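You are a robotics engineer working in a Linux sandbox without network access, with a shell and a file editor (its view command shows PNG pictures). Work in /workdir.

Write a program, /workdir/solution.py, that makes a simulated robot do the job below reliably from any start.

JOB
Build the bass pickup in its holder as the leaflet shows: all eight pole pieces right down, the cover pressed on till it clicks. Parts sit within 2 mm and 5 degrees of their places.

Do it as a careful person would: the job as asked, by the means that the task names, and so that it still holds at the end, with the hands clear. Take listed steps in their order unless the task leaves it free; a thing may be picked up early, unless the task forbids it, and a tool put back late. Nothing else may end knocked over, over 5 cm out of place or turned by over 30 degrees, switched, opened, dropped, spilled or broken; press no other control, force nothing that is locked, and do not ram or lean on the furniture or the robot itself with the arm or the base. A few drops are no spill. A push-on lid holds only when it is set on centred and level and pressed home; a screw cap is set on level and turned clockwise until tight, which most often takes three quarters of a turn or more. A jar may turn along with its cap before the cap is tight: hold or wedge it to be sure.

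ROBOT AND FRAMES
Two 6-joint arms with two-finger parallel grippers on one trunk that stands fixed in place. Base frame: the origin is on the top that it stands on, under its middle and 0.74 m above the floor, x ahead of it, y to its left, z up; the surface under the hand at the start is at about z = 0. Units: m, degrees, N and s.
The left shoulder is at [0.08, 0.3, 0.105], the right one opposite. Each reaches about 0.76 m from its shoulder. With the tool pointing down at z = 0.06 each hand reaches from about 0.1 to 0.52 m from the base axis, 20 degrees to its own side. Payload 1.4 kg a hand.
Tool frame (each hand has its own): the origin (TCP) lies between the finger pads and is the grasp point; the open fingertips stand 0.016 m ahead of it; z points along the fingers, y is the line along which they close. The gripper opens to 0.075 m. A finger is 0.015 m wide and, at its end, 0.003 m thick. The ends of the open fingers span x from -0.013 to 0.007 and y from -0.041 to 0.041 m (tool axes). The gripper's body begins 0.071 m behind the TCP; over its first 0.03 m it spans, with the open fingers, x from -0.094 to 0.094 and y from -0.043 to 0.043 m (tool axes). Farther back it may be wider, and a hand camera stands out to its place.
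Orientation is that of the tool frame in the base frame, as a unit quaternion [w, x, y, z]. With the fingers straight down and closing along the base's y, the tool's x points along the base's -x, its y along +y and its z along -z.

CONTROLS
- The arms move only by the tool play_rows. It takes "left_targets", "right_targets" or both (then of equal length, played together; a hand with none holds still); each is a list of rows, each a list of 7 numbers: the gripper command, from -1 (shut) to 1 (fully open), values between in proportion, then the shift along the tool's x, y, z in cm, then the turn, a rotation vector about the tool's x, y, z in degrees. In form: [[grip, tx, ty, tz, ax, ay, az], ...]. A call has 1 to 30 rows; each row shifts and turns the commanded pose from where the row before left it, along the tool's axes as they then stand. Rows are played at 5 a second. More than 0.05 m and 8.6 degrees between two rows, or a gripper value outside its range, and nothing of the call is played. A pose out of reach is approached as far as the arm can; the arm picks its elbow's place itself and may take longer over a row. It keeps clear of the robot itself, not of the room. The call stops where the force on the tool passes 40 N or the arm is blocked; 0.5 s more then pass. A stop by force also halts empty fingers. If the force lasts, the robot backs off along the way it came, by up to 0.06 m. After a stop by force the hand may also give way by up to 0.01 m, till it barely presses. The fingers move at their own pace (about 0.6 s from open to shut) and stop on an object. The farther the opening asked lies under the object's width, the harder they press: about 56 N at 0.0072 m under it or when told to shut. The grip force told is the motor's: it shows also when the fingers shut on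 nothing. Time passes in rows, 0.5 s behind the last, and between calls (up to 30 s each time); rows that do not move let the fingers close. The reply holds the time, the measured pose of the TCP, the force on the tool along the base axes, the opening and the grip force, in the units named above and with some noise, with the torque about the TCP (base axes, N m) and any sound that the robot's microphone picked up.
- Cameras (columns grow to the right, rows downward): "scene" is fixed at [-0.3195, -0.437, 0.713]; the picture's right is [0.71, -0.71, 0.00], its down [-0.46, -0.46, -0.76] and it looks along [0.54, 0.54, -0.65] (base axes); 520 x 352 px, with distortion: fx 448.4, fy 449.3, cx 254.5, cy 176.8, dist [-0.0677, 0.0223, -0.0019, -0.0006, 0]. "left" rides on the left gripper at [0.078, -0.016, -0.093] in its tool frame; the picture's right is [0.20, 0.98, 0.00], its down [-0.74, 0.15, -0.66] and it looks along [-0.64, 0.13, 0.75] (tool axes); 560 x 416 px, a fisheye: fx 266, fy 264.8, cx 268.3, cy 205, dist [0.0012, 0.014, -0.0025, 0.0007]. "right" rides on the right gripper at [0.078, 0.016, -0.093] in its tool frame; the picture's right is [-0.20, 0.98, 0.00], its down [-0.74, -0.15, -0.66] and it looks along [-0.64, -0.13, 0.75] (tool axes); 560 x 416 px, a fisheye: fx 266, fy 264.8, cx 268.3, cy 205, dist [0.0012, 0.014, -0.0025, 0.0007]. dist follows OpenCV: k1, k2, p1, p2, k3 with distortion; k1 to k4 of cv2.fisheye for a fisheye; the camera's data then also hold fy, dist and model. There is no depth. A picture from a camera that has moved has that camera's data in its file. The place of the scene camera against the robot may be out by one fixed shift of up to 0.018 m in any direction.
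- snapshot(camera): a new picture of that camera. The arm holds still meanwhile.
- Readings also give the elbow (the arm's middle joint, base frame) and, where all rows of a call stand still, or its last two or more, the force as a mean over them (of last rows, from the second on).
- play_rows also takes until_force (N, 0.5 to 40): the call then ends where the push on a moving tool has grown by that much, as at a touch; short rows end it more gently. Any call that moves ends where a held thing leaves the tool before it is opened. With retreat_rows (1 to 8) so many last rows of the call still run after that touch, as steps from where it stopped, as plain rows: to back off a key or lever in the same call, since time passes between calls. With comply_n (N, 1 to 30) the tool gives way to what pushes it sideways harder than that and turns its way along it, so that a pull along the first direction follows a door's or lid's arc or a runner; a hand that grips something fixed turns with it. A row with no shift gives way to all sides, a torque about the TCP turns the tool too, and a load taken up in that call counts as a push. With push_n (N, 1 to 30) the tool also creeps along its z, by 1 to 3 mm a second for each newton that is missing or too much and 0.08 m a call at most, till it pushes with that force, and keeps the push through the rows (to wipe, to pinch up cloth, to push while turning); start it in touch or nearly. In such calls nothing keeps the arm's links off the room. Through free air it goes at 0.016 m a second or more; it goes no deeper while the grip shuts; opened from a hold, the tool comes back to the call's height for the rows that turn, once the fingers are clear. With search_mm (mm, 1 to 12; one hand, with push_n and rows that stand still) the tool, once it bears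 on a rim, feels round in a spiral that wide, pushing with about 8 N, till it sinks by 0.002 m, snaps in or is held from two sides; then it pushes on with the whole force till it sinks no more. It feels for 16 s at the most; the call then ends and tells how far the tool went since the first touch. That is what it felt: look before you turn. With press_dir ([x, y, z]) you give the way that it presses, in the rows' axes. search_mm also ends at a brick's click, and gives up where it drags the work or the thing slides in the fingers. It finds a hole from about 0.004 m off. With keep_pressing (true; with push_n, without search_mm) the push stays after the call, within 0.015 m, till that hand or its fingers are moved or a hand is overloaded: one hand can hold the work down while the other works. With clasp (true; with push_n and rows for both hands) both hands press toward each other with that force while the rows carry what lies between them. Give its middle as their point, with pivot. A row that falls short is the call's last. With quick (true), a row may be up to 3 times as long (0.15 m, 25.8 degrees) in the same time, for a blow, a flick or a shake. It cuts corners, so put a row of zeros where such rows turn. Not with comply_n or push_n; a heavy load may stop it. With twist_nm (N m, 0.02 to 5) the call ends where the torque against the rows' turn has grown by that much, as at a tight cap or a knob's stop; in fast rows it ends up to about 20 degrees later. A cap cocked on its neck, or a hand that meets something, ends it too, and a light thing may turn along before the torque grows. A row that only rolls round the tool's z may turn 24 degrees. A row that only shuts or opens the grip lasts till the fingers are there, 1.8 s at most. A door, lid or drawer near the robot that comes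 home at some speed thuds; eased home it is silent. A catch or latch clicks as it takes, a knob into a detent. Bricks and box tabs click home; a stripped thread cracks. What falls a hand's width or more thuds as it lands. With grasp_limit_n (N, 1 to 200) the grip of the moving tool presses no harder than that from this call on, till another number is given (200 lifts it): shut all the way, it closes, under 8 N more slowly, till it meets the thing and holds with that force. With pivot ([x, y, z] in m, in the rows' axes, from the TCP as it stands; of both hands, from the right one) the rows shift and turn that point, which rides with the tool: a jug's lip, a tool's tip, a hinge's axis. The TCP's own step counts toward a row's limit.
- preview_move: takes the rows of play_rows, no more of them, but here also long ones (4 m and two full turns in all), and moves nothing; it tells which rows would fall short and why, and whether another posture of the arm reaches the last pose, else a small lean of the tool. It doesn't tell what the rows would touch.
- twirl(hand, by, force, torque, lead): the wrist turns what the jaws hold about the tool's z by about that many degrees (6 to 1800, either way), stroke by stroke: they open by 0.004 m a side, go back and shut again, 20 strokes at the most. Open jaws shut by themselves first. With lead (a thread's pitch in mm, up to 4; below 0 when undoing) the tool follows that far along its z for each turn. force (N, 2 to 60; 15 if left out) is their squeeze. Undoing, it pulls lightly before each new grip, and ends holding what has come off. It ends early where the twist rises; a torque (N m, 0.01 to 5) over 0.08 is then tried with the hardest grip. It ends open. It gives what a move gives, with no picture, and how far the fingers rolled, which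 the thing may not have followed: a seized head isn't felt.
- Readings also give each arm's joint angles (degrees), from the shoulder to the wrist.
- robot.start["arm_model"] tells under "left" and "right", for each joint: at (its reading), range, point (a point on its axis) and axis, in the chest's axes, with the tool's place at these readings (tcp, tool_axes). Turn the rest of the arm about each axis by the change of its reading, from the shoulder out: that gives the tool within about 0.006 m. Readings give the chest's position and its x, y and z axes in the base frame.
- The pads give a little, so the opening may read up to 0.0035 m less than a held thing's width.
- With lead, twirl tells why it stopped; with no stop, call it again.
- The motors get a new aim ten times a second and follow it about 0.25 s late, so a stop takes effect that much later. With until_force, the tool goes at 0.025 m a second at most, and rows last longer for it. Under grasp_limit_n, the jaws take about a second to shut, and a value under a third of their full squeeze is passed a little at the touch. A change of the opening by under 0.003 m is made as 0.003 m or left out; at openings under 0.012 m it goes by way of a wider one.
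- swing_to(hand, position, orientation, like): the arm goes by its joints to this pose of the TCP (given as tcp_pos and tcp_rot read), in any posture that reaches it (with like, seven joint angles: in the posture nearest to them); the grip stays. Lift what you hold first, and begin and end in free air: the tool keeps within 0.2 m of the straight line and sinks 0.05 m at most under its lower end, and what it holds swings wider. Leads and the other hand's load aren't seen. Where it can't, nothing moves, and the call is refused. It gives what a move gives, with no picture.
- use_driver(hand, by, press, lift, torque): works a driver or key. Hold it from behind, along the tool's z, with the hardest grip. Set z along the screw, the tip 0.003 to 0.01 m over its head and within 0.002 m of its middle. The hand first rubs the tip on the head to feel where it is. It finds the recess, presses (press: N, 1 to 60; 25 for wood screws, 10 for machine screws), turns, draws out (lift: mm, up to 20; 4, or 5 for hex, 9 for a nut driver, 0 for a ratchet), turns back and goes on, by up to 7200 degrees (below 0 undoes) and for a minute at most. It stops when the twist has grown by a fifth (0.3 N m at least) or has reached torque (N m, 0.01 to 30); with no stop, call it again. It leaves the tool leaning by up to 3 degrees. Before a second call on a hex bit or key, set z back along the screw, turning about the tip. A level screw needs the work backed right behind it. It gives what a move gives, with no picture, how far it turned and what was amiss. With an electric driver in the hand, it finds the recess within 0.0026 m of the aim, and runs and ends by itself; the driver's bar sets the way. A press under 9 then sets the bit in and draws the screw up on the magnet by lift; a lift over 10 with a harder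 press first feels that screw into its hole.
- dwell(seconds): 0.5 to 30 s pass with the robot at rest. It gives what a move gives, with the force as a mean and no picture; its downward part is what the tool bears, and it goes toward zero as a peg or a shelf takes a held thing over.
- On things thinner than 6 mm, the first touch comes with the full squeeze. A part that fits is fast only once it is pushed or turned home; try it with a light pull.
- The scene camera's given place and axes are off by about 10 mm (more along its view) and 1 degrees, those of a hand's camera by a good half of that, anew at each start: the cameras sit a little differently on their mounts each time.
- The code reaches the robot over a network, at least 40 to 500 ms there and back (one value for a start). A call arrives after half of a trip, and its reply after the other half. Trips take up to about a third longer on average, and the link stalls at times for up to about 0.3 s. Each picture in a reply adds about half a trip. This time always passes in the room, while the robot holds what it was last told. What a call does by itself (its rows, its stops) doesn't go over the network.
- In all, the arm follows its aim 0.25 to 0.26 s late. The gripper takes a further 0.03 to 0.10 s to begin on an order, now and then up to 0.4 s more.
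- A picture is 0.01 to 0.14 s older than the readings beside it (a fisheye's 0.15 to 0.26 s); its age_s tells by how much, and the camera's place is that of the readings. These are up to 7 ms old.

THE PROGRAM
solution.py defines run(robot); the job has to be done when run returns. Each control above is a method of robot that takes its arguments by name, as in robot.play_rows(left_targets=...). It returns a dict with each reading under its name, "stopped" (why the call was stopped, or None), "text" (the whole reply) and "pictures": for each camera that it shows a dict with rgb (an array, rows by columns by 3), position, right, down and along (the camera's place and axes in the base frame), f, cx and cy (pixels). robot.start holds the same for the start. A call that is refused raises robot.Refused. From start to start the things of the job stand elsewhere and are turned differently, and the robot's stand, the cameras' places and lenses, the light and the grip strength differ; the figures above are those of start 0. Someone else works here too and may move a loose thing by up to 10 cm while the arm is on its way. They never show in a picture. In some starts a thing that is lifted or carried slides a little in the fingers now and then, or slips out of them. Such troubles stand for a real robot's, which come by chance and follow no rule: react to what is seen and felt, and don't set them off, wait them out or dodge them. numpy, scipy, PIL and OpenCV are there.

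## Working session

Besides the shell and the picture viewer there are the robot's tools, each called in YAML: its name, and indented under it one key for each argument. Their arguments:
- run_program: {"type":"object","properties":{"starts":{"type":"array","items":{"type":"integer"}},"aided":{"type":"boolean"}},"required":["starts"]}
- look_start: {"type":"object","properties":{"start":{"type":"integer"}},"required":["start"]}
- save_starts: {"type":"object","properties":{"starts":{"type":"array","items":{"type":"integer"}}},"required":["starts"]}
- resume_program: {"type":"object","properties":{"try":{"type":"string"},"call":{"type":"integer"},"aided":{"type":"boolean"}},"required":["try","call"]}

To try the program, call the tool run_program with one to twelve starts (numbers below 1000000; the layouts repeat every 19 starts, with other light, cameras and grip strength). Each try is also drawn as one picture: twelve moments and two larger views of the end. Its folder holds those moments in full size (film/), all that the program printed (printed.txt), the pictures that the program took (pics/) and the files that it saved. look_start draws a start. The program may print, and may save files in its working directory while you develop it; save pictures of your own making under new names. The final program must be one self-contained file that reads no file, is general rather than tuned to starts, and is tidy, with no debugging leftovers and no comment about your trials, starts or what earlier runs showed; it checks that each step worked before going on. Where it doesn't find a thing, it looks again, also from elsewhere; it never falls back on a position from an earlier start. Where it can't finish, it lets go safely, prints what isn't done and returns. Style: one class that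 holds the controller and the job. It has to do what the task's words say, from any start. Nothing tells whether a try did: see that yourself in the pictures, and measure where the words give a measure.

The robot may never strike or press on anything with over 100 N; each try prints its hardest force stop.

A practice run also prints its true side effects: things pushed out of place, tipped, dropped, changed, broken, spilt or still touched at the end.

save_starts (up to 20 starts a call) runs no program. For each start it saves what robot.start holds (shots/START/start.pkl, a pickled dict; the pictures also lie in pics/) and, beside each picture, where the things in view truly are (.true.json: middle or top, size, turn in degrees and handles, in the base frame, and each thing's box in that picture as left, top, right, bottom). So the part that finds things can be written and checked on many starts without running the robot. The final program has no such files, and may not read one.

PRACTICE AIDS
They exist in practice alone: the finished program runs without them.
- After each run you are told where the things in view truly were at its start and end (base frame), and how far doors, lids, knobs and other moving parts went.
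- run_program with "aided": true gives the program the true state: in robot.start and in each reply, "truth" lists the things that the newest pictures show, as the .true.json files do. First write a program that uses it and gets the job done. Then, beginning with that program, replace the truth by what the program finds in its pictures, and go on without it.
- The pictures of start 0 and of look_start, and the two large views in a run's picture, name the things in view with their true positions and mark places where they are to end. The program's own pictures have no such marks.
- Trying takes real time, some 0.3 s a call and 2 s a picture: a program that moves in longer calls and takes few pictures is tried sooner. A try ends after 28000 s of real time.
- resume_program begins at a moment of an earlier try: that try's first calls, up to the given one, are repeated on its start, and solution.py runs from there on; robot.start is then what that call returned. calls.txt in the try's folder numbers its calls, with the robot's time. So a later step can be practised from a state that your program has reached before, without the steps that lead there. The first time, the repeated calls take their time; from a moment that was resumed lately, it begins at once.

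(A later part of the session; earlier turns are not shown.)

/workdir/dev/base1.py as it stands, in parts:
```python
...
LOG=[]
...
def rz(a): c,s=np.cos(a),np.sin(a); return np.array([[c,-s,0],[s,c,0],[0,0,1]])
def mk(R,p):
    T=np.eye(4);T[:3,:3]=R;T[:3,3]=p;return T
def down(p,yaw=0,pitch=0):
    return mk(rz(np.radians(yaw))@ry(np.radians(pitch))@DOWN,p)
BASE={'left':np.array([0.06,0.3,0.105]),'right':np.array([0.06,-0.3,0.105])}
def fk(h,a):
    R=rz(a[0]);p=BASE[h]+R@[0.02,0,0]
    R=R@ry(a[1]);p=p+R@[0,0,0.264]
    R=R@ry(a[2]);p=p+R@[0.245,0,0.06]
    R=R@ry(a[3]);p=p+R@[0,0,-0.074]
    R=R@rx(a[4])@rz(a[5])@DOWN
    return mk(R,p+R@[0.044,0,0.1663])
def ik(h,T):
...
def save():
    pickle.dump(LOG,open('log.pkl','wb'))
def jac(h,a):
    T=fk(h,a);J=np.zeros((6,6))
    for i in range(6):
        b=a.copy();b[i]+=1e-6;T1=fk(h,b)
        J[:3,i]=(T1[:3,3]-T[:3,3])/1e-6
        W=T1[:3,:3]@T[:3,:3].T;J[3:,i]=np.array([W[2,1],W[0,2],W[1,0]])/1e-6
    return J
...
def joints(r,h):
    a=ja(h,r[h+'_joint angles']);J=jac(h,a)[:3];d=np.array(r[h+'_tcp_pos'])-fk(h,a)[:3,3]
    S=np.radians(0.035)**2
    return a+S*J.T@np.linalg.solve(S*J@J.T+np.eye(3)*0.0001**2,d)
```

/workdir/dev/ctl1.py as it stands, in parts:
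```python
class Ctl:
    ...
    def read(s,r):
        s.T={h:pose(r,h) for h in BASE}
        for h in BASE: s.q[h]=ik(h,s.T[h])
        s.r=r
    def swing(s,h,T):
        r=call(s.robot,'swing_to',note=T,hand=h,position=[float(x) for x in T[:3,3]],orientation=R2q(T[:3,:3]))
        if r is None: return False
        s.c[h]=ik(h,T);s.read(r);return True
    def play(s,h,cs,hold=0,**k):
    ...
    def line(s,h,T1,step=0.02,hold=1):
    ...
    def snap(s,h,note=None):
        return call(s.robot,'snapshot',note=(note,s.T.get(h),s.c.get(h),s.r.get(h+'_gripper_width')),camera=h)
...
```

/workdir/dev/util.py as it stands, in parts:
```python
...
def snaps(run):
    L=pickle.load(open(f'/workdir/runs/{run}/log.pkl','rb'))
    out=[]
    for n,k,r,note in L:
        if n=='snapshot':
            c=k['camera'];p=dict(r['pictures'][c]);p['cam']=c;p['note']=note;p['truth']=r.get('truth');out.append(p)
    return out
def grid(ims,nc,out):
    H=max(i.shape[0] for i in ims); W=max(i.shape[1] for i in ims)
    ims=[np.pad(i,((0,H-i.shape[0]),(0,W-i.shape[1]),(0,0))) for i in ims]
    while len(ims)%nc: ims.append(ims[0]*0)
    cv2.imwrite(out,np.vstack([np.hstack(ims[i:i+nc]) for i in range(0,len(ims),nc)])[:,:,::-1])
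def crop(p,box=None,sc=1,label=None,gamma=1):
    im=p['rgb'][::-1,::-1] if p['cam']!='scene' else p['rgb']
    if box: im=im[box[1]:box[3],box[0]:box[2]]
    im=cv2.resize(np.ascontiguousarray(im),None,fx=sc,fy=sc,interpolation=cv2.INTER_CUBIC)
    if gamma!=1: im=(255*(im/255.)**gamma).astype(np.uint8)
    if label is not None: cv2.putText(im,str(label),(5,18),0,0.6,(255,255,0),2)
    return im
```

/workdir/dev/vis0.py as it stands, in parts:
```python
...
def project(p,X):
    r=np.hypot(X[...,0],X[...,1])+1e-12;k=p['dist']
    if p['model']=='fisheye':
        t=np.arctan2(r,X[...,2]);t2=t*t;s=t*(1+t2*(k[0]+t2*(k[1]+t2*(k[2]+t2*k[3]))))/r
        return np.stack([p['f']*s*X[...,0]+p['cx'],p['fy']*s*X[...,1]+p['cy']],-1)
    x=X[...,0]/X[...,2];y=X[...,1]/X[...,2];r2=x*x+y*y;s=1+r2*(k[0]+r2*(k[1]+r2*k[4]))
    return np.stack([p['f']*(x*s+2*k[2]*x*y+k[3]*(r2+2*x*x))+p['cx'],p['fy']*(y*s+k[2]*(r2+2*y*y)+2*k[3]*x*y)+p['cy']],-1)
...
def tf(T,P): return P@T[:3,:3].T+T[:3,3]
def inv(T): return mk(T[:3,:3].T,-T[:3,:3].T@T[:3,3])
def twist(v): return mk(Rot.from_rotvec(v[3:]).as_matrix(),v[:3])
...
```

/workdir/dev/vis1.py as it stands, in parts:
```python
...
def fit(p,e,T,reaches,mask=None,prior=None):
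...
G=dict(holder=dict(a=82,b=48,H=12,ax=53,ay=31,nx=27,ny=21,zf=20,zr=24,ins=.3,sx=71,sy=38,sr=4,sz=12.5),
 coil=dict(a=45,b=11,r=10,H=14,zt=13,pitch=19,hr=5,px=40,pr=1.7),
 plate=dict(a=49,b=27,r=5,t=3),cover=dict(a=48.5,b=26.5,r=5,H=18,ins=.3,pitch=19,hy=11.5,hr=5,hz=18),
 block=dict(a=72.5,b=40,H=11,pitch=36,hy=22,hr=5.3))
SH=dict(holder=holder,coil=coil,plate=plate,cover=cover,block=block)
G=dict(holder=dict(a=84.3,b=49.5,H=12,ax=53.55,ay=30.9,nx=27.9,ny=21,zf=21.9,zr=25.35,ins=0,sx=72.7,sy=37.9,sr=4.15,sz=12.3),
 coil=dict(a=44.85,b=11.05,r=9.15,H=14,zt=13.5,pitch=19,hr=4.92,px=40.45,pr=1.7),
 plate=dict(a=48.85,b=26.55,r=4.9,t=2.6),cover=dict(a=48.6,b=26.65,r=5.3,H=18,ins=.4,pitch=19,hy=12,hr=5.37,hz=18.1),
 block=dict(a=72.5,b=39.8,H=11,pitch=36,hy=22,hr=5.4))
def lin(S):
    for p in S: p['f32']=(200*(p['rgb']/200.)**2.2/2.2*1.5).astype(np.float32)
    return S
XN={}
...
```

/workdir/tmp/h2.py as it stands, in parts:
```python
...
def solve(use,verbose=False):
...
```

View /workdir/tmp/a.png

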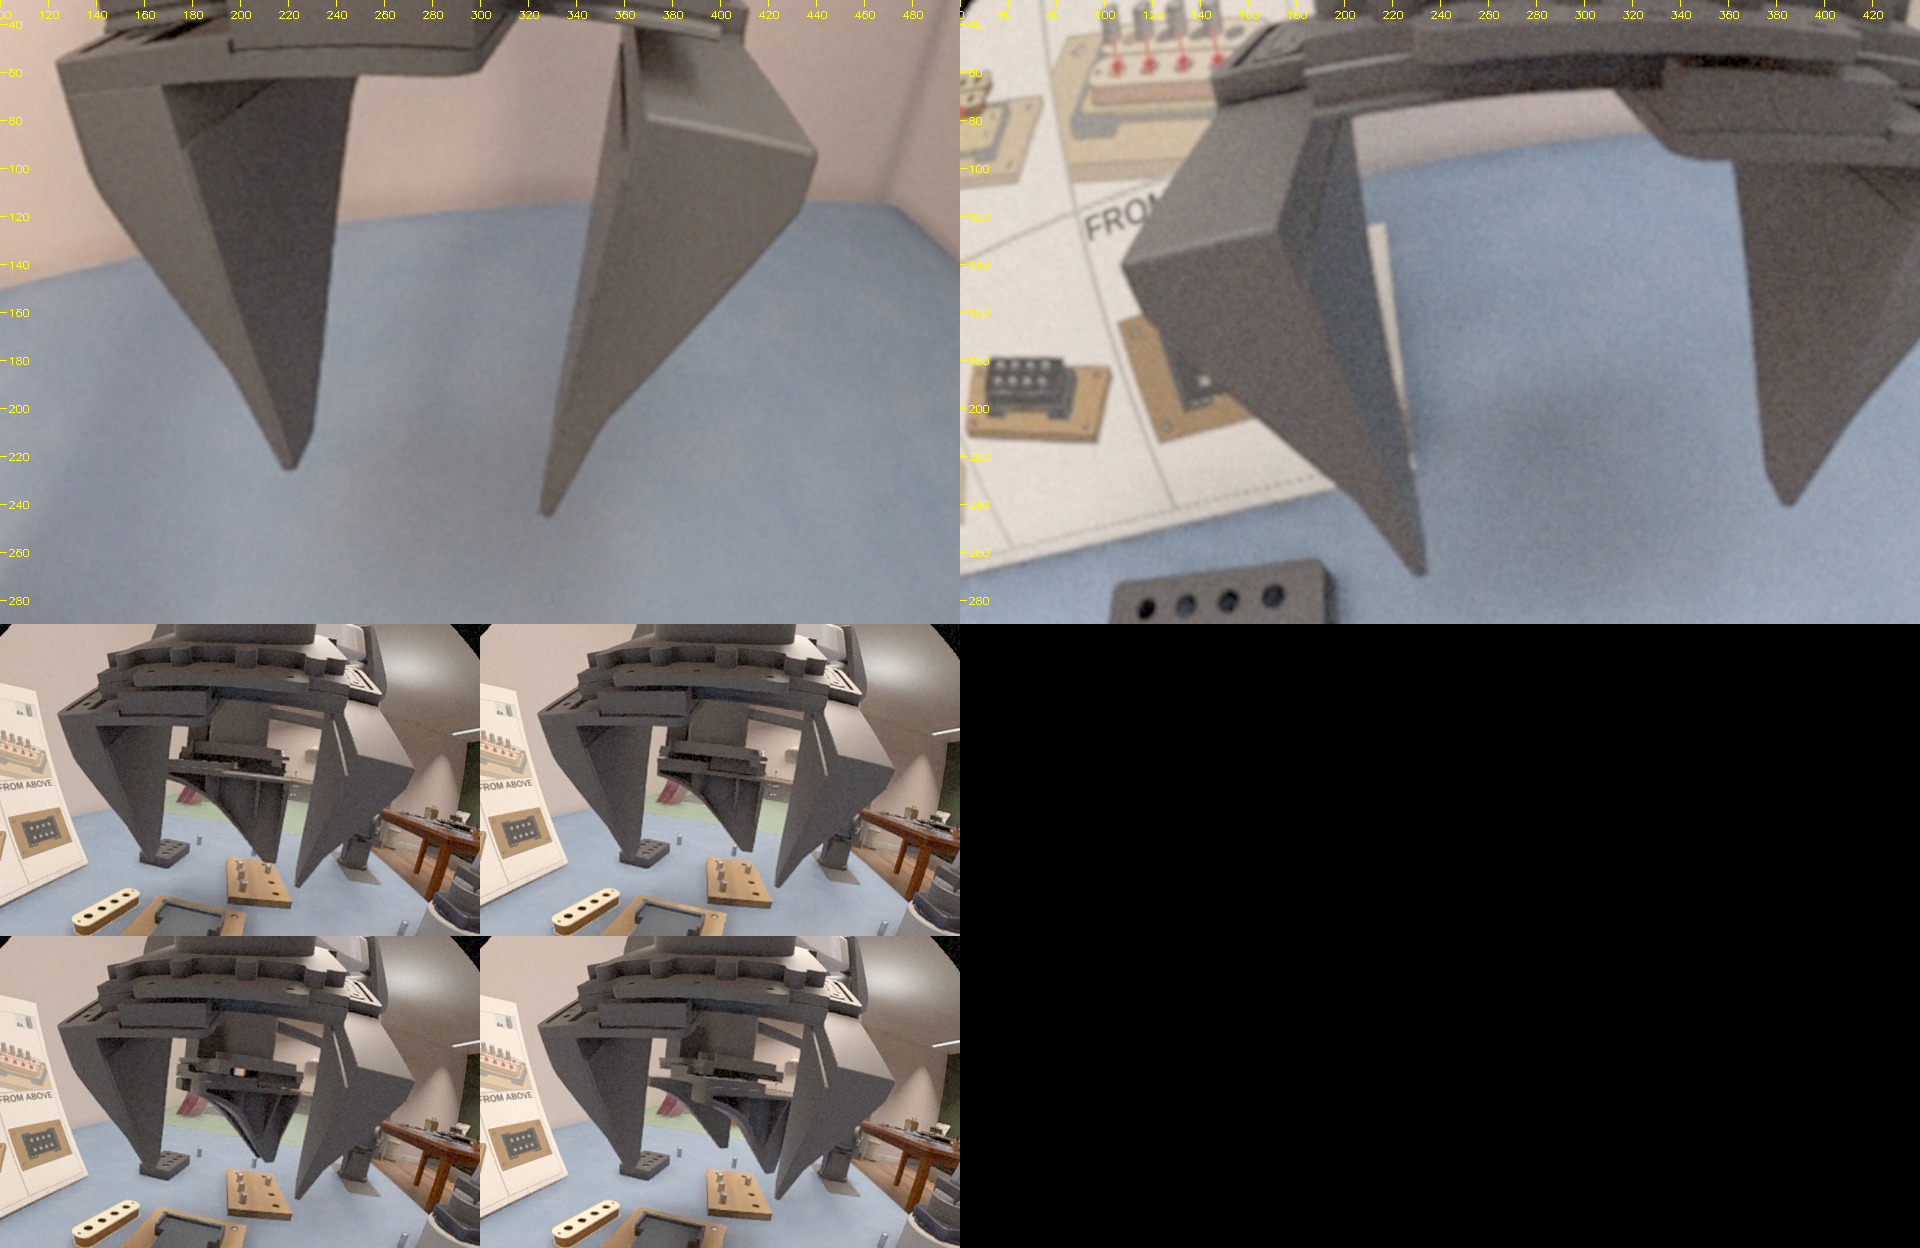

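```bash
cd /workdir; cat > tmp/f1.py <<'E'
exec(open('dev/vis1.py').read())
import glob,sys
def runname(st): return f'007_start{st}' if st<10 else f'008_start{st}'
V0=dict(A0=[3,2,16],A1=[7,6.5,-6],A2=[14,26,-48],B0=[3,0,16],C0=[-4,0,16],C1=[-12,0,-4],C2=[-22,0,-24],C3=[-36,0,-42])
SEG=[('A0','A1',8,1,0),('A1','A2',12,1,0),('B0','A0',1,2,0),('B0','C0',2,-1,1),('C0','C1',6,-1,1),('C1','C2',6,-1,1),('C2','C3',5,-1,1)]
def fshape(V,w):
    P=[];D=[];N=[];tag=[]
    for k,(a,b,n,kind,inner) in enumerate(SEG):
        if inner and w<0.045: continue
        a=np.array(V[a])/1000;b=np.array(V[b])/1000;u=(np.arange(n)+.5)/n
        if n>2: u=0.1+0.8*u
        for s in (1,-1):
            p=(a+u[:,None]*(b-a)+[0,w/2,0])*[1,s,1];P.append(p);D.append(np.tile((b-a)*[1,s,1]/np.linalg.norm(b-a),(n,1)))
            N.append(np.tile([0,s*kind,0] if kind!=2 else [0,0,1],(n,1)));tag+=[k]*n
    return np.vstack(P),np.vstack(D),np.vstack(N).astype(float),np.array(tag)
def frame(p,T,P,D,N):
    uv=project(p,tf(T,P));t=project(p,tf(T,P+1e-4*D))-uv;o=project(p,tf(T,P+1e-4*N))-uv
    t/=np.linalg.norm(t,axis=1)[:,None];n=np.c_[t[:,1],-t[:,0]];n*=np.sign((n*o).sum(1))[:,None]
    return uv,t,n
def meas(p,T,P,D,N,reach,thr=2):
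    uv,t,n=frame(p,T,P,D,N)
    s=np.arange(-reach-3,reach+3.01,0.5);G=(uv[:,None]+s[None,:,None]*n[:,None]).astype(np.float32)
    pr=sum(cv2.remap(p['f32'],G[...,0]+np.float32(k*t[:,0:1]),G[...,1]+np.float32(k*t[:,1:2]),cv2.INTER_CUBIC) for k in (-.6,0,.6))/3
    g=gaussian_filter1d(pr@[.2,.3,.5],1.6,axis=1,order=1)*2
    sc=g*np.exp(-0.5*(s/(reach*1.2))**2);sc[:,:6]=-1;sc[:,-6:]=-1
    pk=np.zeros_like(g,bool);pk[:,1:-1]=(g[:,1:-1]>=g[:,:-2])&(g[:,1:-1]>g[:,2:]);sc[~pk]=-1
    k=sc.argmax(1).clip(1,len(s)-2);r=np.arange(len(P));a,b,c=g[r,k-1],g[r,k],g[r,k+1]
    good=(sc[r,k]>0)&(b>thr);d=s[k]+0.5*0.5*(a-c)/np.minimum(a-2*b+c,-1e-9)
    return np.flatnonzero(good),(uv+d[:,None]*n)[good],n[good]
def coarse(S,h,V):
    g=np.arange(-12,12.1,1.5)/1000;C=np.stack(np.meshgrid(g,g,g,indexing='ij'),-1).reshape(-1,3);sc=0
    for p in S:
        im=np.log(p['f32']@np.float32([.2,.3,.5])+3);im=cv2.GaussianBlur(im,(0,0),2.5);gx=cv2.Sobel(im,-1,1,0);gy=cv2.Sobel(im,-1,0,1)
        P,D,N,tag=fshape(V,p['note'][3]);T=inv(XN[h]);uv,t,n=frame(p,T,P,D,N)
        U=project(p,tf(T,P[None]-C[:,None])).astype(np.float32)
        v=cv2.remap(gx,U[...,0],U[...,1],1)*n[:,0]+cv2.remap(gy,U[...,0],U[...,1],1)*n[:,1]
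        sc=sc+np.clip(v,-1,1).sum(1)
    return np.r_[C[sc.argmax()],0,0,0],sc.max()
def TX(h,x): return inv(mk(twist(x)[:3,:3]@XN[h][:3,:3],XN[h][:3,3]+x[:3]))
if __name__=='__main__':
    cams=[]
    for st in range(19):
        S=lin(snaps(runname(st)))
        for h in BASE:
            s=[p for p in S if p['cam']==h][:4];x,sc=coarse(s,h,V0);cams.append([st,h,s,x])
    names=list(V0);V=dict(V0)
    for it,reach in enumerate((8,5,3,2,2,1.5)):
        M=[[(p,)+meas(p,TX(h,x),*fshape(V,p['note'][3])[:3],reach) for p in s] for st,h,s,x in cams]
        v0=np.array([V[k] for k in names],float).ravel();vp=np.array([V0[k] for k in names],float).ravel();nv=len(v0)
        sv=np.array([[5,3,5]]*len(names),float);sv[0,2]=sv[3,2]=sv[4,2]=.01;sv[3,1]=sv[4,1]=.01;sv[5,1]=.3;sv[[2,5,6,7],2]=.5;sv=sv.ravel()
        sig=max(reach/5,0.3)
        def rc(j,v,x):
            W=dict(zip(names,v.reshape(-1,3)));T=TX(cams[j][1],x)
            return np.concatenate([((project(p,tf(T,fshape(W,p['note'][3])[0][i]))-m)*n).sum(1) for p,i,m,n in M[j]])/sig
        v=v0.copy()
        for gn in range(4):
            n=nv+6*len(cams);H=np.zeros((n,n));b=np.zeros(n);H[:nv,:nv]+=np.diag(1/sv**2);b[:nv]+=(v-vp)/sv**2;RR=[]
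            for j,c in enumerate(cams):
                r=rc(j,v,c[3]);J=np.array([(rc(j,v+1e-3*e,c[3])-r)/1e-3 for e in np.eye(nv)]+[(rc(j,v,c[3]+1e-6*e)-r)/1e-6 for e in np.eye(6)]).T
                w=1/(1+r*r)/4;ix=np.r_[np.arange(nv),nv+6*j+np.arange(6)];H[np.ix_(ix,ix)]+=J.T@(J*w[:,None]);b[ix]+=J.T@(w*r)
                sx=np.array([.005]*3+[.015]*3);H[ix[nv:],ix[nv:]]+=1/sx**2;b[ix[nv:]]+=c[3]/sx**2;RR.append(r*sig)
            d=-np.linalg.solve(H,b);v=v+d[:nv]
            for j,c in enumerate(cams): c[3]=c[3]+d[nv+6*j:nv+6*j+6]
        V=dict(zip(names,v.reshape(-1,3).round(2).tolist()));print(reach,1.48*np.median(abs(np.concatenate(RR))),V)
    X=np.array([c[3] for c in cams])*([1000]*3+[57.3]*3)
    print(X.mean(0),X.std(0),abs(X).max(0));print(np.array([1.48*np.median(abs(r)) for r in RR]).round(2))
    print(np.sqrt(np.diag(np.linalg.inv(H))[nv:nv+6])*([1000]*3+[57.3]*3))
    pickle.dump((V,[(c[0],c[1],c[3]) for c in cams]),open('tmp/fing.pkl','wb'))
    ims=[]
    for j in (0,1):
        st,h,s,x=cams[j]
        for p in (s[0],s[2]):
            im=crop(p,None,3,None,.55)
            for u in project(p,tf(TX(h,x),fshape(V,p['note'][3])[0])): cv2.circle(im,(int((559.5-u[0])*3),int((415.5-u[1])*3)),2,(255,0,0),-1)
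            ims.append(im[250:850,300:1300])
    grid(ims,2,'tmp/a.png')
E
time python3 tmp/f1.py
```

```text
8 0.5621998932737176 {'A0': [8.09, 1.75, 16.0], 'A1': [11.34, 6.59, -13.53], 'A2': [10.06, 21.56, -48.08], 'B0': [-3.45, -0.0, 16.0], 'C0': [-5.04, -0.0, 16.0], 'C1': [-18.32, -0.31, -3.99], 'C2': [-36.16, 0.95, -23.77], 'C3': [-53.46, 1.9, -41.87]}
5 0.5238547890222458 {'A0': [9.26, 2.05, 16.0], 'A1': [9.82, 6.84, -12.53], 'A2': [10.54, 21.03, -48.06], 'B0': [12.19, 0.0, 16.0], 'C0': [-4.68, -0.0, 16.0], 'C1': [-19.42, -0.24, -3.71], 'C2': [-38.21, 1.28, -23.81], 'C3': [-53.38, 2.06, -41.83]}
3 0.47583477460214474 {'A0': [8.8, 2.2, 16.0], 'A1': [9.79, 6.75, -13.53], 'A2': [10.6, 20.46, -48.06], 'B0': [9.93, 0.0, 16.0], 'C0': [-3.99, -0.0, 16.0], 'C1': [-19.11, -0.15, -3.45], 'C2': [-37.4, 1.22, -23.82], 'C3': [-52.97, 2.11, -41.85]}
2 0.4009818486696795 {'A0': [8.07, 2.74, 16.0], 'A1': [9.89, 6.68, -13.96], 'A2': [10.71, 20.28, -48.07], 'B0': [8.39, 0.0, 16.0], 'C0': [-3.76, -0.0, 16.0], 'C1': [-19.22, -0.05, -3.04], 'C2': [-37.44, 1.27, -23.79], 'C3': [-52.85, 2.12, -41.84]}
2 0.3594677579212716 {'A0': [7.86, 2.9, 16.0], 'A1': [9.87, 6.79, -14.21], 'A2': [10.78, 20.23, -48.07], 'B0': [7.53, 0.0, 16.0], 'C0': [-3.7, -0.0, 16.0], 'C1': [-19.29, -0.02, -2.98], 'C2': [-37.53, 1.3, -23.81], 'C3': [-53.03, 2.16, -41.85]}
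1.5 0.31492830004543265 {'A0': [7.64, 3.02, 16.0], 'A1': [9.76, 6.95, -14.62], 'A2': [10.87, 20.15, -48.07], 'B0': [7.71, 0.0, 16.0], 'C0': [-3.73, 0.0, 16.0], 'C1': [-19.33, 0.04, -2.62], 'C2': [-37.65, 1.33, -23.78], 'C3': [-53.25, 2.21, -41.85]}
[ 0.8156  0.2241  0.4393 -0.0205 -0.0325 -0.0885] [5.4619 3.1384 4.8919 0.6927 0.3274 0.4482] [11.188   6.177  11.1047  1.2534  0.8111  0.913 ]
[0.33 0.34 0.3  0.31 0.34 0.38 0.29 0.31 0.36 0.28 0.34 0.26 0.34 0.34 0.29 0.27 0.26 0.33 0.32 0.29 0.33 0.38 0.3  0.33 0.29 0.29 0.39 0.3  0.31 0.28 0.29 0.33 0.37
 0.35 0.33 0.29 0.27 0.27]
[0.7566 0.161  0.2768 0.0645 0.1807 0.078 ]
real	0m30.594s
user	0m29.831s
sys	0m1.162s
```

View /workdir/tmp/a.png

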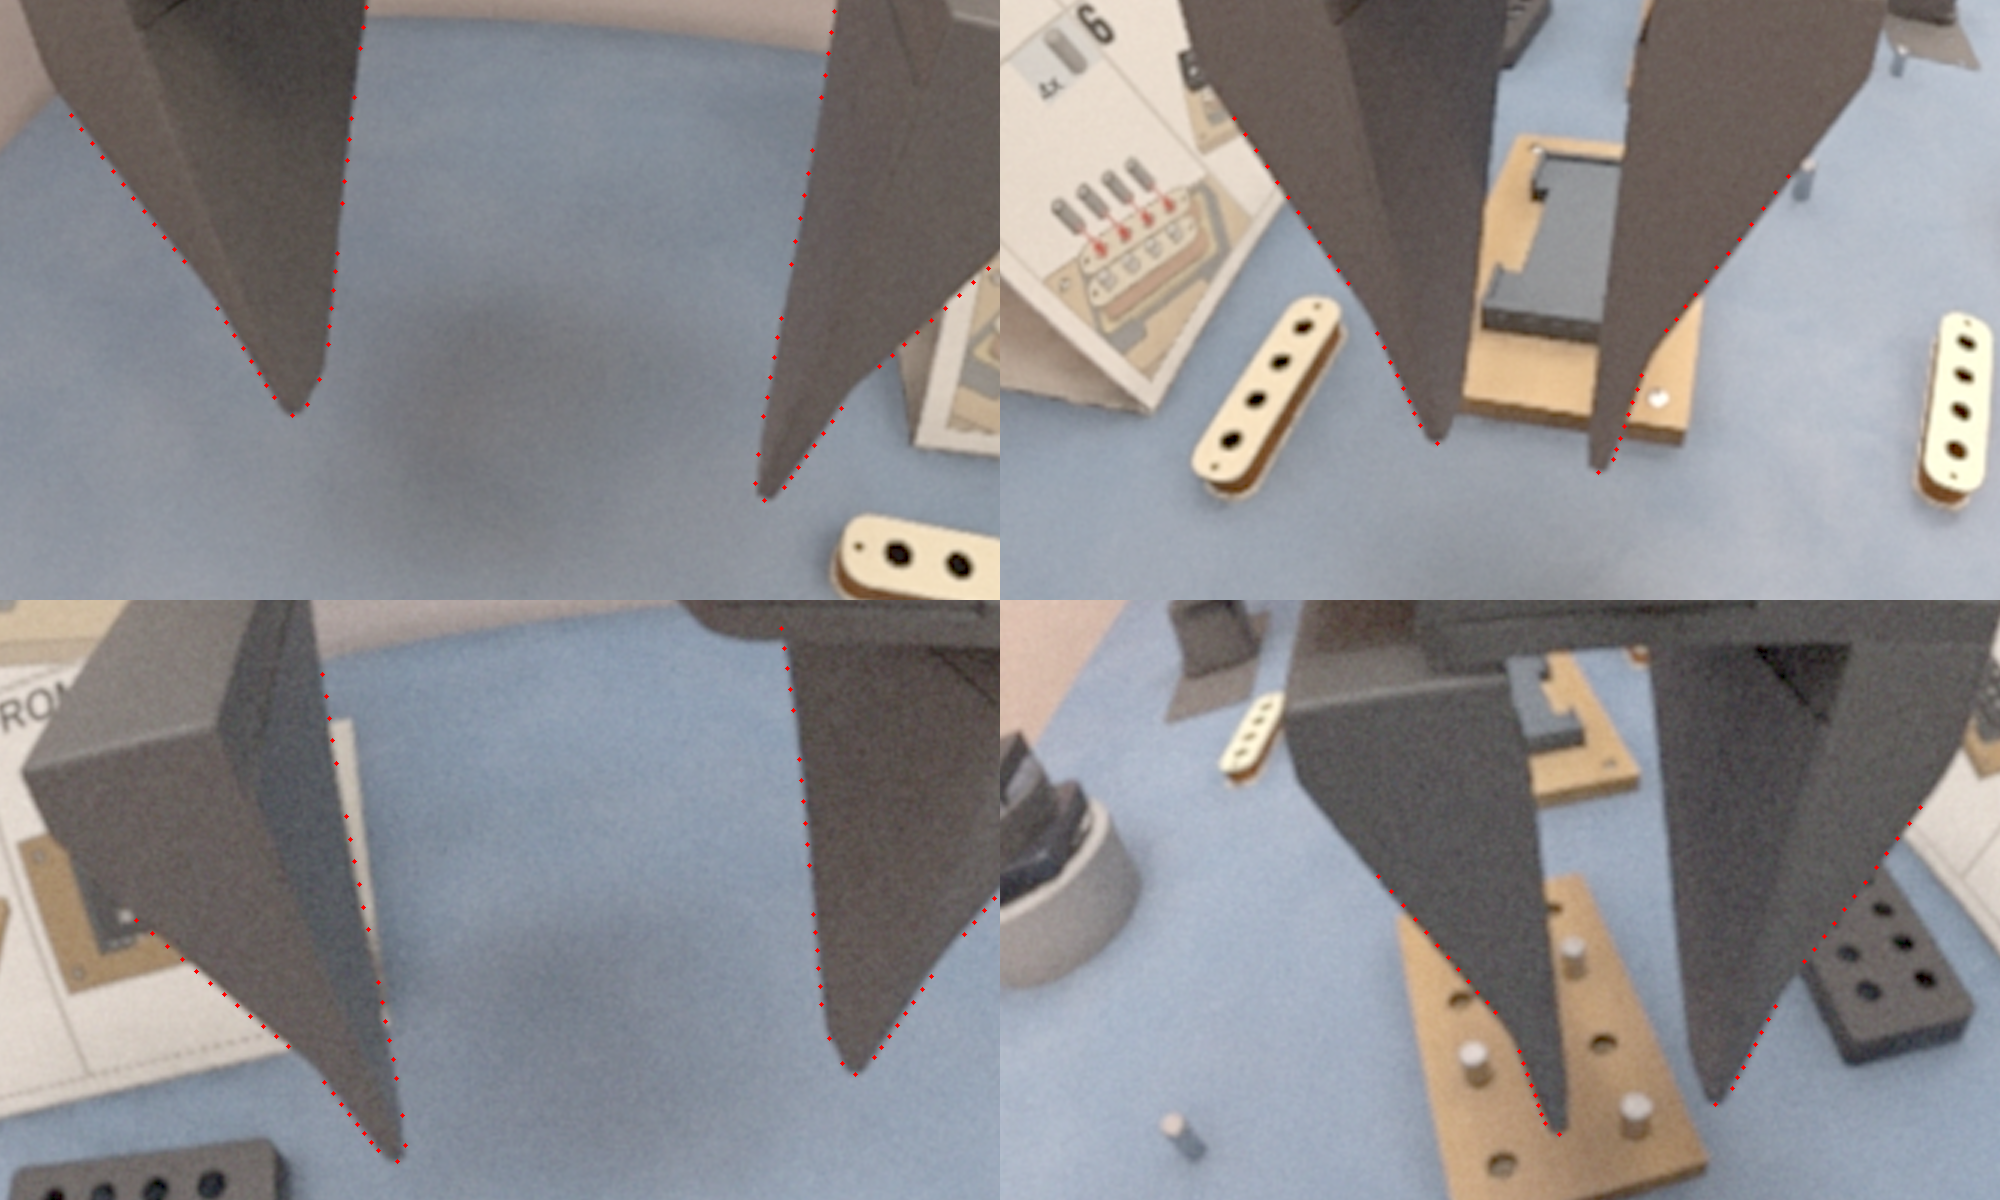

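```bash
cd /workdir; cat > tmp/f2.py <<'E'
src=open('tmp/f1.py').read().split("if __name__")[0];exec(src)
V,cs=pickle.load(open('tmp/fing.pkl','rb'))
acc={}
for st,h,x in cs:
    S=[p for p in lin(snaps(runname(st))) if p['cam']==h][:4]
    for k,p in enumerate(S):
        P,D,N,tag=fshape(V,p['note'][3]);i,m,n=meas(p,TX(h,x),P,D,N,2.5)
        r=((m-project(p,tf(TX(h,x),P[i])))*n).sum(1)
        for ii,rr in zip(i,r):
            side=np.sign(P[ii,1])*(1 if h=='left' else -1);j=ii-np.flatnonzero((tag==tag[ii])&(np.sign(P[:,1])==np.sign(P[ii,1])))[0]
            acc.setdefault((tag[ii],int(side),k,h),{}).setdefault(j,[]).append(rr)
for k in sorted(acc):
    if k[2] in (0,1,3): print(SEG[k[0]][:2],k[1:],' '.join('%5.2f'%np.median(acc[k][j]) for j in sorted(acc[k])),'| sd %.2f'%np.median([1.48*np.median(abs(np.array(v)-np.median(v))) for v in acc[k].values()]))
E
python3 tmp/f2.py | grep left
```

```text
('A0', 'A1') (-1, 0, 'left') -0.16 -0.16 -0.17 -0.19 -0.22 -0.18 -0.19 -0.20 | sd 0.12
('A0', 'A1') (-1, 1, 'left') -0.08 -0.04 -0.01  0.07  0.10  0.22  0.28  0.36 | sd 0.10
('A0', 'A1') (-1, 3, 'left') -2.20 -1.96 -1.81 -1.65 -1.42 -1.25 -1.01 -0.84 | sd 0.18
('A0', 'A1') (1, 0, 'left')  0.07  0.03 -0.07 -0.15 -0.21 -0.24 -0.34 -0.44 | sd 0.10
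('A0', 'A1') (1, 1, 'left')  0.13  0.13  0.10  0.12  0.12 -0.02  0.02  0.04 | sd 0.11
('A0', 'A1') (1, 3, 'left') -1.95 -1.75 -1.73 -1.68 -1.53 -1.36 -1.35 -1.21 | sd 0.13
('A1', 'A2') (-1, 0, 'left')  0.07 -0.02 -0.08 -0.15 -0.17 -0.24 -0.30 -0.44 -0.44 -0.53 -0.64 -0.65 | sd 0.12
('A1', 'A2') (-1, 1, 'left')  0.62  0.62  0.57  0.58  0.55  0.55  0.48  0.44  0.39  0.39  0.34  0.29 | sd 0.10
('A1', 'A2') (-1, 3, 'left') -0.14 -0.16 -0.13 -0.14 -0.13 -0.12 -0.14 -0.09 -0.08 -0.08 -0.08 -0.06 | sd 0.06
('A1', 'A2') (1, 0, 'left') -0.10 -0.10 -0.11 -0.11 -0.25 -0.25 -0.25 -0.31 -0.37 -0.42 -0.43 -0.47 | sd 0.09
('A1', 'A2') (1, 1, 'left')  0.45  0.48  0.41  0.38  0.43  0.44  0.40  0.38  0.34  0.37  0.33  0.31 | sd 0.10
('A1', 'A2') (1, 3, 'left') -0.36 -0.33 -0.34 -0.25 -0.23 -0.25 -0.12 -0.17 -0.15 -0.10 -0.10 -0.09 | sd 0.09
('B0', 'A0') (-1, 0, 'left')  0.06 | sd 0.16
('B0', 'A0') (-1, 1, 'left')  0.09 | sd 0.10
('B0', 'A0') (-1, 3, 'left') -0.49 | sd 0.16
('B0', 'A0') (1, 0, 'left')  0.12 | sd 0.15
('B0', 'A0') (1, 1, 'left')  0.07 | sd 0.14
('B0', 'A0') (1, 3, 'left') -0.11 | sd 0.13
('B0', 'C0') (-1, 0, 'left') -0.04 -0.11 | sd 0.12
('B0', 'C0') (-1, 1, 'left') -0.03 -0.03 | sd 0.11
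('B0', 'C0') (1, 0, 'left')  0.03  0.04 | sd 0.09
('B0', 'C0') (1, 1, 'left') -0.04 -0.06 | sd 0.09
('C0', 'C1') (-1, 0, 'left') -0.12 -0.05 -0.03 -0.04  0.07  0.03 | sd 0.11
('C0', 'C1') (-1, 1, 'left') -0.09 -0.01  0.01  0.06  0.20  0.14 | sd 0.15
('C0', 'C1') (1, 0, 'left') -0.07  0.05  0.06  0.09  0.21  0.13 | sd 0.14
('C0', 'C1') (1, 1, 'left') -0.08  0.02 -0.00  0.12  0.12  0.06 | sd 0.18
('C1', 'C2') (-1, 0, 'left') -0.18 -0.08 -0.13  0.05  0.03  0.08 | sd 0.12
('C1', 'C2') (-1, 1, 'left') -0.13 -0.09 -0.03 -0.05  0.05  0.03 | sd 0.11
('C1', 'C2') (1, 0, 'left') -0.04 -0.02  0.04  0.13  0.06  0.15 | sd 0.16
('C1', 'C2') (1, 1, 'left') -0.19 -0.11 -0.12 -0.10 -0.07 -0.10 | sd 0.16
('C2', 'C3') (-1, 0, 'left')  0.10  0.09  0.03  0.06  0.05 | sd 0.12
('C2', 'C3') (-1, 1, 'left')  0.02 -0.02  0.01 -0.03 -0.12 | sd 0.11
('C2', 'C3') (1, 0, 'left')  0.13  0.21  0.10  0.14  0.18 | sd 0.18
('C2', 'C3') (1, 1, 'left') -0.13 -0.05 -0.17 -0.12 -0.18 | sd 0.17
```

```bash
cd /workdir; sed -i "s/if p\['cam'\]==h\]\[:4\];x,sc/if p['cam']==h][:3];x,sc/; s/for it,reach in enumerate((8,5,3,2,2,1.5))/for it,reach in enumerate((8,5,3,3,2,2,2,1.5,1.5))/" tmp/f1.py; python3 tmp/f1.py | tail -7; sed -i 's/\[:4\]/[:3]/; s/k\[2\] in (0,1,3)/k[0] in (0,1,2)/' tmp/f2.py;  python3 tmp/f2.py | grep right
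```

```text
2 0.11668733077895183 {'A0': [8.12, 2.94, 16.0], 'A1': [8.34, 7.68, -11.56], 'A2': [8.52, 22.79, -48.04], 'B0': [8.06, 0.0, 16.0], 'C0': [-3.4, -0.0, 16.0], 'C1': [-19.66, 0.15, -2.85], 'C2': [-39.15, 1.71, -23.77], 'C3': [-55.39, 2.73, -41.82]}
1.5 0.1145524779943597 {'A0': [8.09, 2.94, 16.0], 'A1': [8.32, 7.68, -11.54], 'A2': [8.5, 22.8, -48.04], 'B0': [8.05, 0.0, 16.0], 'C0': [-3.41, -0.0, 16.0], 'C1': [-19.38, 0.14, -2.44], 'C2': [-39.16, 1.71, -23.74], 'C3': [-55.48, 2.74, -41.82]}
1.5 0.11535306039859186 {'A0': [8.08, 2.94, 16.0], 'A1': [8.31, 7.68, -11.54], 'A2': [8.49, 22.8, -48.04], 'B0': [8.04, 0.0, 16.0], 'C0': [-3.38, -0.0, 16.0], 'C1': [-19.32, 0.13, -2.37], 'C2': [-39.16, 1.71, -23.74], 'C3': [-55.47, 2.74, -41.82]}
[ 0.9842  0.2204  0.7591 -0.0267 -0.0251 -0.0823] [5.6877 3.4107 4.875  0.3433 0.331  0.3119] [11.5574  8.0458 10.8922  0.7912  0.6028  0.665 ]
[0.12 0.14 0.11 0.09 0.11 0.11 0.1  0.1  0.12 0.13 0.15 0.1  0.11 0.08 0.11 0.11 0.11 0.1  0.13 0.11 0.12 0.11 0.11 0.1  0.12 0.09 0.14 0.13 0.16 0.15 0.17 0.13 0.14
 0.11 0.11 0.09 0.13 0.09]
[0.7548 0.1897 0.2728 0.0628 0.1742 0.0858]
('A0', 'A1') (-1, 0, 'right') -0.03 -0.03 -0.01 -0.00 -0.00  0.01 -0.05 -0.00 | sd 0.07
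('A0', 'A1') (-1, 1, 'right') -0.04 -0.07 -0.05 -0.07 -0.02 -0.04  0.01 -0.04 | sd 0.08
('A0', 'A1') (-1, 2, 'right')  0.07  0.04  0.03  0.06  0.12  0.07  0.09  0.13 | sd 0.10
('A0', 'A1') (1, 0, 'right')  0.10  0.06  0.00  0.02 -0.00 -0.01 -0.04 -0.08 | sd 0.06
('A0', 'A1') (1, 1, 'right')  0.13  0.04  0.02  0.01  0.02 -0.03 -0.01 -0.02 | sd 0.08
('A0', 'A1') (1, 2, 'right') -0.06 -0.00 -0.02  0.03 -0.04 -0.06 -0.02 -0.02 | sd 0.13
('A1', 'A2') (-1, 0, 'right') -0.01 -0.00  0.04  0.02  0.01 -0.02 -0.03  0.02 -0.02  0.03  0.04  0.04 | sd 0.08
('A1', 'A2') (-1, 1, 'right') -0.04 -0.04 -0.03  0.02 -0.03 -0.02 -0.04 -0.04 -0.01 -0.04  0.00 -0.03 | sd 0.06
('A1', 'A2') (-1, 2, 'right')  0.03 -0.01  0.02  0.02  0.01  0.02  0.03  0.02  0.02  0.03  0.08  0.06 | sd 0.09
('A1', 'A2') (1, 0, 'right')  0.05  0.00  0.05  0.04  0.02  0.02 -0.01 -0.02 -0.03 -0.03 -0.06 -0.05 | sd 0.08
('A1', 'A2') (1, 1, 'right')  0.04  0.03  0.01  0.04  0.01  0.01  0.02 -0.00 -0.02 -0.03 -0.05 -0.04 | sd 0.07
('A1', 'A2') (1, 2, 'right')  0.01  0.09  0.02  0.03  0.05  0.03  0.07  0.05 -0.00  0.05  0.06  0.08 | sd 0.11
('B0', 'A0') (-1, 0, 'right')  0.06 | sd 0.08
('B0', 'A0') (-1, 1, 'right')  0.04 | sd 0.13
('B0', 'A0') (-1, 2, 'right')  0.08 | sd 0.10
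('B0', 'A0') (1, 0, 'right') -0.08 | sd 0.13
('B0', 'A0') (1, 1, 'right') -0.08 | sd 0.09
('B0', 'A0') (1, 2, 'right') -0.08 | sd 0.21
```

```bash
cd /workdir; cat dev/base1.py dev/ctl1.py > solution.py; cat >> solution.py <<'E'
def run1(robot):
    C=Ctl(robot);h='left'
    C.swing('right',down([0.30,-0.36,0.11]))
    C.swing(h,down([0.31,0.10,0.10],-90));C.g[h]=-0.7
    C.line(h,down([0.31,0.08,0.065],-90),hold=2)
    for j in (4,3,0,2,5,1):
        C.play(h,[C.q[h].copy()],1)
        for sg in (1,-1):
            c=C.c[h].copy();c[j]=C.q[h][j]+sg*C.d[j]*0.5
            for k in range(26):
                c=c.copy();c[j]+=sg*np.radians(0.08 if j in (0,4,5) else 0.1)
                r=C.play(h,[c],0);LOG[-1]=LOG[-1][:3]+(('step',j,sg,c.copy()),)
                if k%5==0 and j in (0,3,4): C.snap(h,('step',j,sg))
            c=c.copy();c[j]=C.q[h][j];C.play(h,[c],0);LOG[-1]=LOG[-1][:3]+(('relax',j,sg,c.copy()),)
            if j in (0,3,4): C.snap(h,('relax',j,sg))
def run(robot):
    try: run1(robot)
    finally: save()
E
```

```text
(no output)
```

run_program:
  starts: [1]
  aided: true

```text
start 1: the program ran to its end; ended at 359 s after 375 calls; force stops 0; side effects: none; picture: runs/009_start1/film.png
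truly, at the start (base frame, m): pickup baseplate middle [0.191, 0.207, 0.023], turned -102.0 degrees; pickup coil middle [0.397, 0.042, 0.007], turned -100.0 degrees; pickup coil middle [0.392, 0.258, 0.007], turned -175.0 degrees; pole piece middle [0.245, -0.145, 0.015], turned -79.0 degrees; pole piece middle [0.387, -0.259, 0.011], turned 53.0 degrees; pole piece middle [0.274, -0.065, 0.015], turned -79.0 degrees; pole piece middle [0.281, -0.101, 0.015], turned -79.0 degrees; pole piece middle [0.288, -0.136, 0.015], turned -79.0 degrees; pole piece middle [0.275, -0.252, 0.011], turned -150.0 degrees; pickup cover middle [0.415, -0.157, 0.009], turned -92.0 degrees; leaflet middle [0.605, 0.152, 0.133], turned -92.0 degrees; pole block middle [0.263, -0.123, 0.006], turned -79.0 degrees; plate rest middle [0.191, 0.207, 0.009], turned -102.0 degrees
truly, at the end (base frame, m): pickup baseplate middle [0.191, 0.207, 0.023], turned -102.0 degrees; pickup coil middle [0.397, 0.042, 0.007], turned -100.0 degrees; pickup coil middle [0.392, 0.258, 0.007], turned -175.0 degrees; pole piece middle [0.22, 0.082, 0.011], turned -113.0 degrees; pole piece middle [0.067, -0.026, 0.011], turned 3.0 degrees; pole piece middle [0.245, -0.145, 0.015], turned -79.0 degrees; pole piece middle [0.387, -0.259, 0.011], turned 53.0 degrees; pole piece middle [0.274, -0.065, 0.015], turned -79.0 degrees; pole piece middle [0.281, -0.101, 0.015], turned -79.0 degrees; pole piece middle [0.288, -0.136, 0.015], turned -79.0 degrees; pole piece middle [0.275, -0.252, 0.011], turned -150.0 degrees; pickup cover middle [0.415, -0.157, 0.009], turned -92.0 degrees; plate rest middle [0.191, 0.207, 0.009], turned -102.0 degrees; pole block middle [0.263, -0.123, 0.006], turned -79.0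 degrees; leaflet middle [0.605, 0.152, 0.133], turned -92.0 degrees
```

```bash
cd /workdir; cat > tmp/s1.py <<'E'
exec(open('dev/vis1.py').read())
L=pickle.load(open('runs/009_start1/log.pkl','rb'));h='left'
_,O,Cc=pickle.load(open('tmp/ba.pkl','rb'))
Es={k:SH[k](G[k]) for k in SH}
V,cs=pickle.load(open('tmp/fing.pkl','rb'));x=[c[2] for c in cs if c[0]==1 and c[1]==h][0]
X=mk(twist(x)[:3,:3]@XN[h][:3,:3],XN[h][:3,3]+x[:3])
rows={};T=None;W=[];last=None
for n,k,r,note in L:
    if n=='play_rows' and note[0] in('step','relax'):
        q=joints(r,h);rows.setdefault(note[1:3],[]).append([note[3],q,None,note[0]]);last=rows[note[1:3]][-1]
        J=jac(h,q);W.append((note[3]-q,J.T@np.r_[r['left_contact_force'],r['left_moment']]))
    if n=='snapshot':
        p=lin([dict(r['pictures'][h])])[0];Th=mk(rz(O['holder'][2]),[*O['holder'][:2],0])
        if T is None:
            T=inv(fk(h,last[1])@X)@Th;T,_,_=fit(p,Es['holder'],T,(20,12,8,5,3,2,2))
            Tw=fk(h,last[1])@X@T
        T,nn,sg=fit(p,Es['holder'],inv(fk(h,last[1])@X)@Tw,(5,3,2,1.5))
        last[2]=(Tw@inv(T)@inv(X),nn,sg)
for k,R in rows.items():
    j=k[0];q0=R[0][1];print('J',j+1,k[1],'c-q0',np.degrees(R[0][0][j]-q0[j]).round(2),'..',np.degrees(R[-2][0][j]-q0[j]).round(2),'others',np.degrees(R[-1][1]-q0).round(2))
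    print('  q ',' '.join('%d'%round(100*np.degrees(r[1][j]-q0[j])) for r in R))
    if R[0][2]: print('  true-q',' '.join('%d'%round(100*np.degrees((ik(h,r[2][0])-r[1])[j])) for r in R if r[2]), R[0][2][1:])
e=np.array([w[0] for w in W]);t=np.array([w[1] for w in W])
for j in range(6):
    A=np.c_[t[:,j],np.ones(len(t))];x=np.linalg.lstsq(A,e[:,j],rcond=None)[0];print(j,1/x[0],np.degrees(x[1]),np.degrees(np.std(A@x-e[:,j])),np.degrees(np.std(e[:,j])))
E
python3 tmp/s1.py
```

```text
J 5 1 c-q0 0.51 .. 2.51 others [ 0.19  0.01  0.05 -0.05  1.7  -0.01]
  q  0 -1 -1 -1 1 1 0 0 49 49 48 48 48 92 91 90 90 90 131 130 130 130 130 180 180 177 170
  true-q -1 1 -1 -3 -2 5 9 (206, np.float64(0.1658516834256889))
J 5 -1 c-q0 -0.48 .. -2.48 others [-0.01 -0.01 -0.    0.01 -1.3   0.  ]
  q  0 -6 -7 -9 -9 -8 -9 -9 -8 -7 -27 -28 -28 -29 -87 -89 -89 -89 -88 -90 -90 -139 -149 -148 -148 -148 -130
  true-q 13 16 21 25 23 29 12 (202, np.float64(0.14035360928327323))
J 4 1 c-q0 0.6 .. 3.1 others [-0.13 -0.03 -0.04  1.99 -0.01  0.  ]
  q  0 1 7 7 8 8 8 26 29 49 56 68 68 68 70 105 106 107 117 138 139 139 168 177 177 207 199
  true-q -9 -15 -31 -36 -31 -37 -29 (201, np.float64(0.15196650398573605))
J 4 -1 c-q0 -0.55 .. -3.05 others [ 0.04  0.03 -0.08 -1.3  -0.04  0.01]
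  q  0 0 -1 -1 -3 -1 -2 -2 -9 -9 -10 -10 -8 -50 -58 -59 -57 -57 -68 -122 -130 -130 -143 -141 -141 -141 -130
  true-q -11 -7 -1 7 19 8 -3 (190, np.float64(0.1363260076136153))
J 1 1 c-q0 0.15 .. 2.15 others [ 1.74  0.03  0.04  0.01  0.02 -0.  ]
  q  0 2 2 4 5 9 12 13 19 34 39 54 59 75 75 81 83 90 112 124 126 148 149 170 170 175 174
  true-q -25 -28 -29 -27 -22 -22 -21 (201, np.float64(0.16280838630073058))
J 1 -1 c-q0 -0.23 .. -2.23 others [-1.64 -0.01  0.01  0.02  0.03 -0.  ]
  q  0 -11 -9 -23 -23 -26 -27 -29 -33 -36 -37 -38 -41 -66 -67 -88 -88 -107 -108 -115 -135 -136 -147 -152 -160 -167 -164
  true-q -16 13 15 14 15 10 2 (200, np.float64(0.22679687482784405))
J 3 1 c-q0 0.47 .. 2.97 others [-0.05  0.01  1.8  -0.01 -0.03  0.  ]
  q  0 1 8 9 38 39 40 71 71 73 78 80 92 105 103 112 107 110 110 110 122 139 142 148 151 181 180
J 3 -1 c-q0 -0.63 .. -3.13 others [-0.01  0.08 -2.34 -0.03 -0.01  0.01]
  q  0 -5 -6 -48 -48 -55 -56 -57 -57 -74 -80 -87 -136 -138 -139 -142 -146 -149 -170 -172 -178 -209 -216 -218 -218 -236 -234
J 6 1 c-q0 0.38 .. 2.38 others [-0.04  0.01  0.03  0.02 -0.02  1.51]
  q  0 0 0 1 1 21 31 31 31 31 60 60 60 70 70 90 90 90 100 121 121 121 151 160 160 160 151
J 6 -1 c-q0 -0.44 .. -2.44 others [ 0.09 -0.02 -0.02  0.   -0.   -1.6 ]
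  q  0 0 0 1 1 1 -20 -20 -20 -20 -20 -29 -40 -50 -69 -79 -79 -109 -109 -109 -129 -139 -140 -140 -160 -170 -160
J 2 1 c-q0 0.81 .. 3.31 others [ 0.02  2.14 -0.17  0.2   0.01 -0.  ]
  q  0 1 2 3 29 29 30 35 43 70 89 91 91 95 142 143 142 142 144 182 182 183 183 182 217 222 214
J 2 -1 c-q0 -0.84 .. -3.34 others [-0.03 -1.75 -0.01 -0.27 -0.01  0.01]
  q  0 -3 -4 -5 -2 -6 -7 -9 -11 -12 -15 -18 -21 -19 -20 -83 -88 -88 -88 -89 -107 -113 -117 -117 -178 -179 -175
0 -121.7935910917917 -0.04030957830766914 0.18185875692732453 0.21224598634264377
1 -376.2345010512375 -0.0015303212652250033 0.537076561439239 0.5401691413809222
2 -218.12832018517037 -0.00020975664986911448 0.2569097457413024 0.3397764263065973
3 -493.1794426998018 -0.0037683407682245983 0.4795075523110664 0.4842430096769487
4 -85.34075003203355 -0.051913688545923736 0.33510227963532957 0.34456677618152315
5 -51.21756771924506 0.004564577488879848 0.2910702099451137 0.30837990270953997
```

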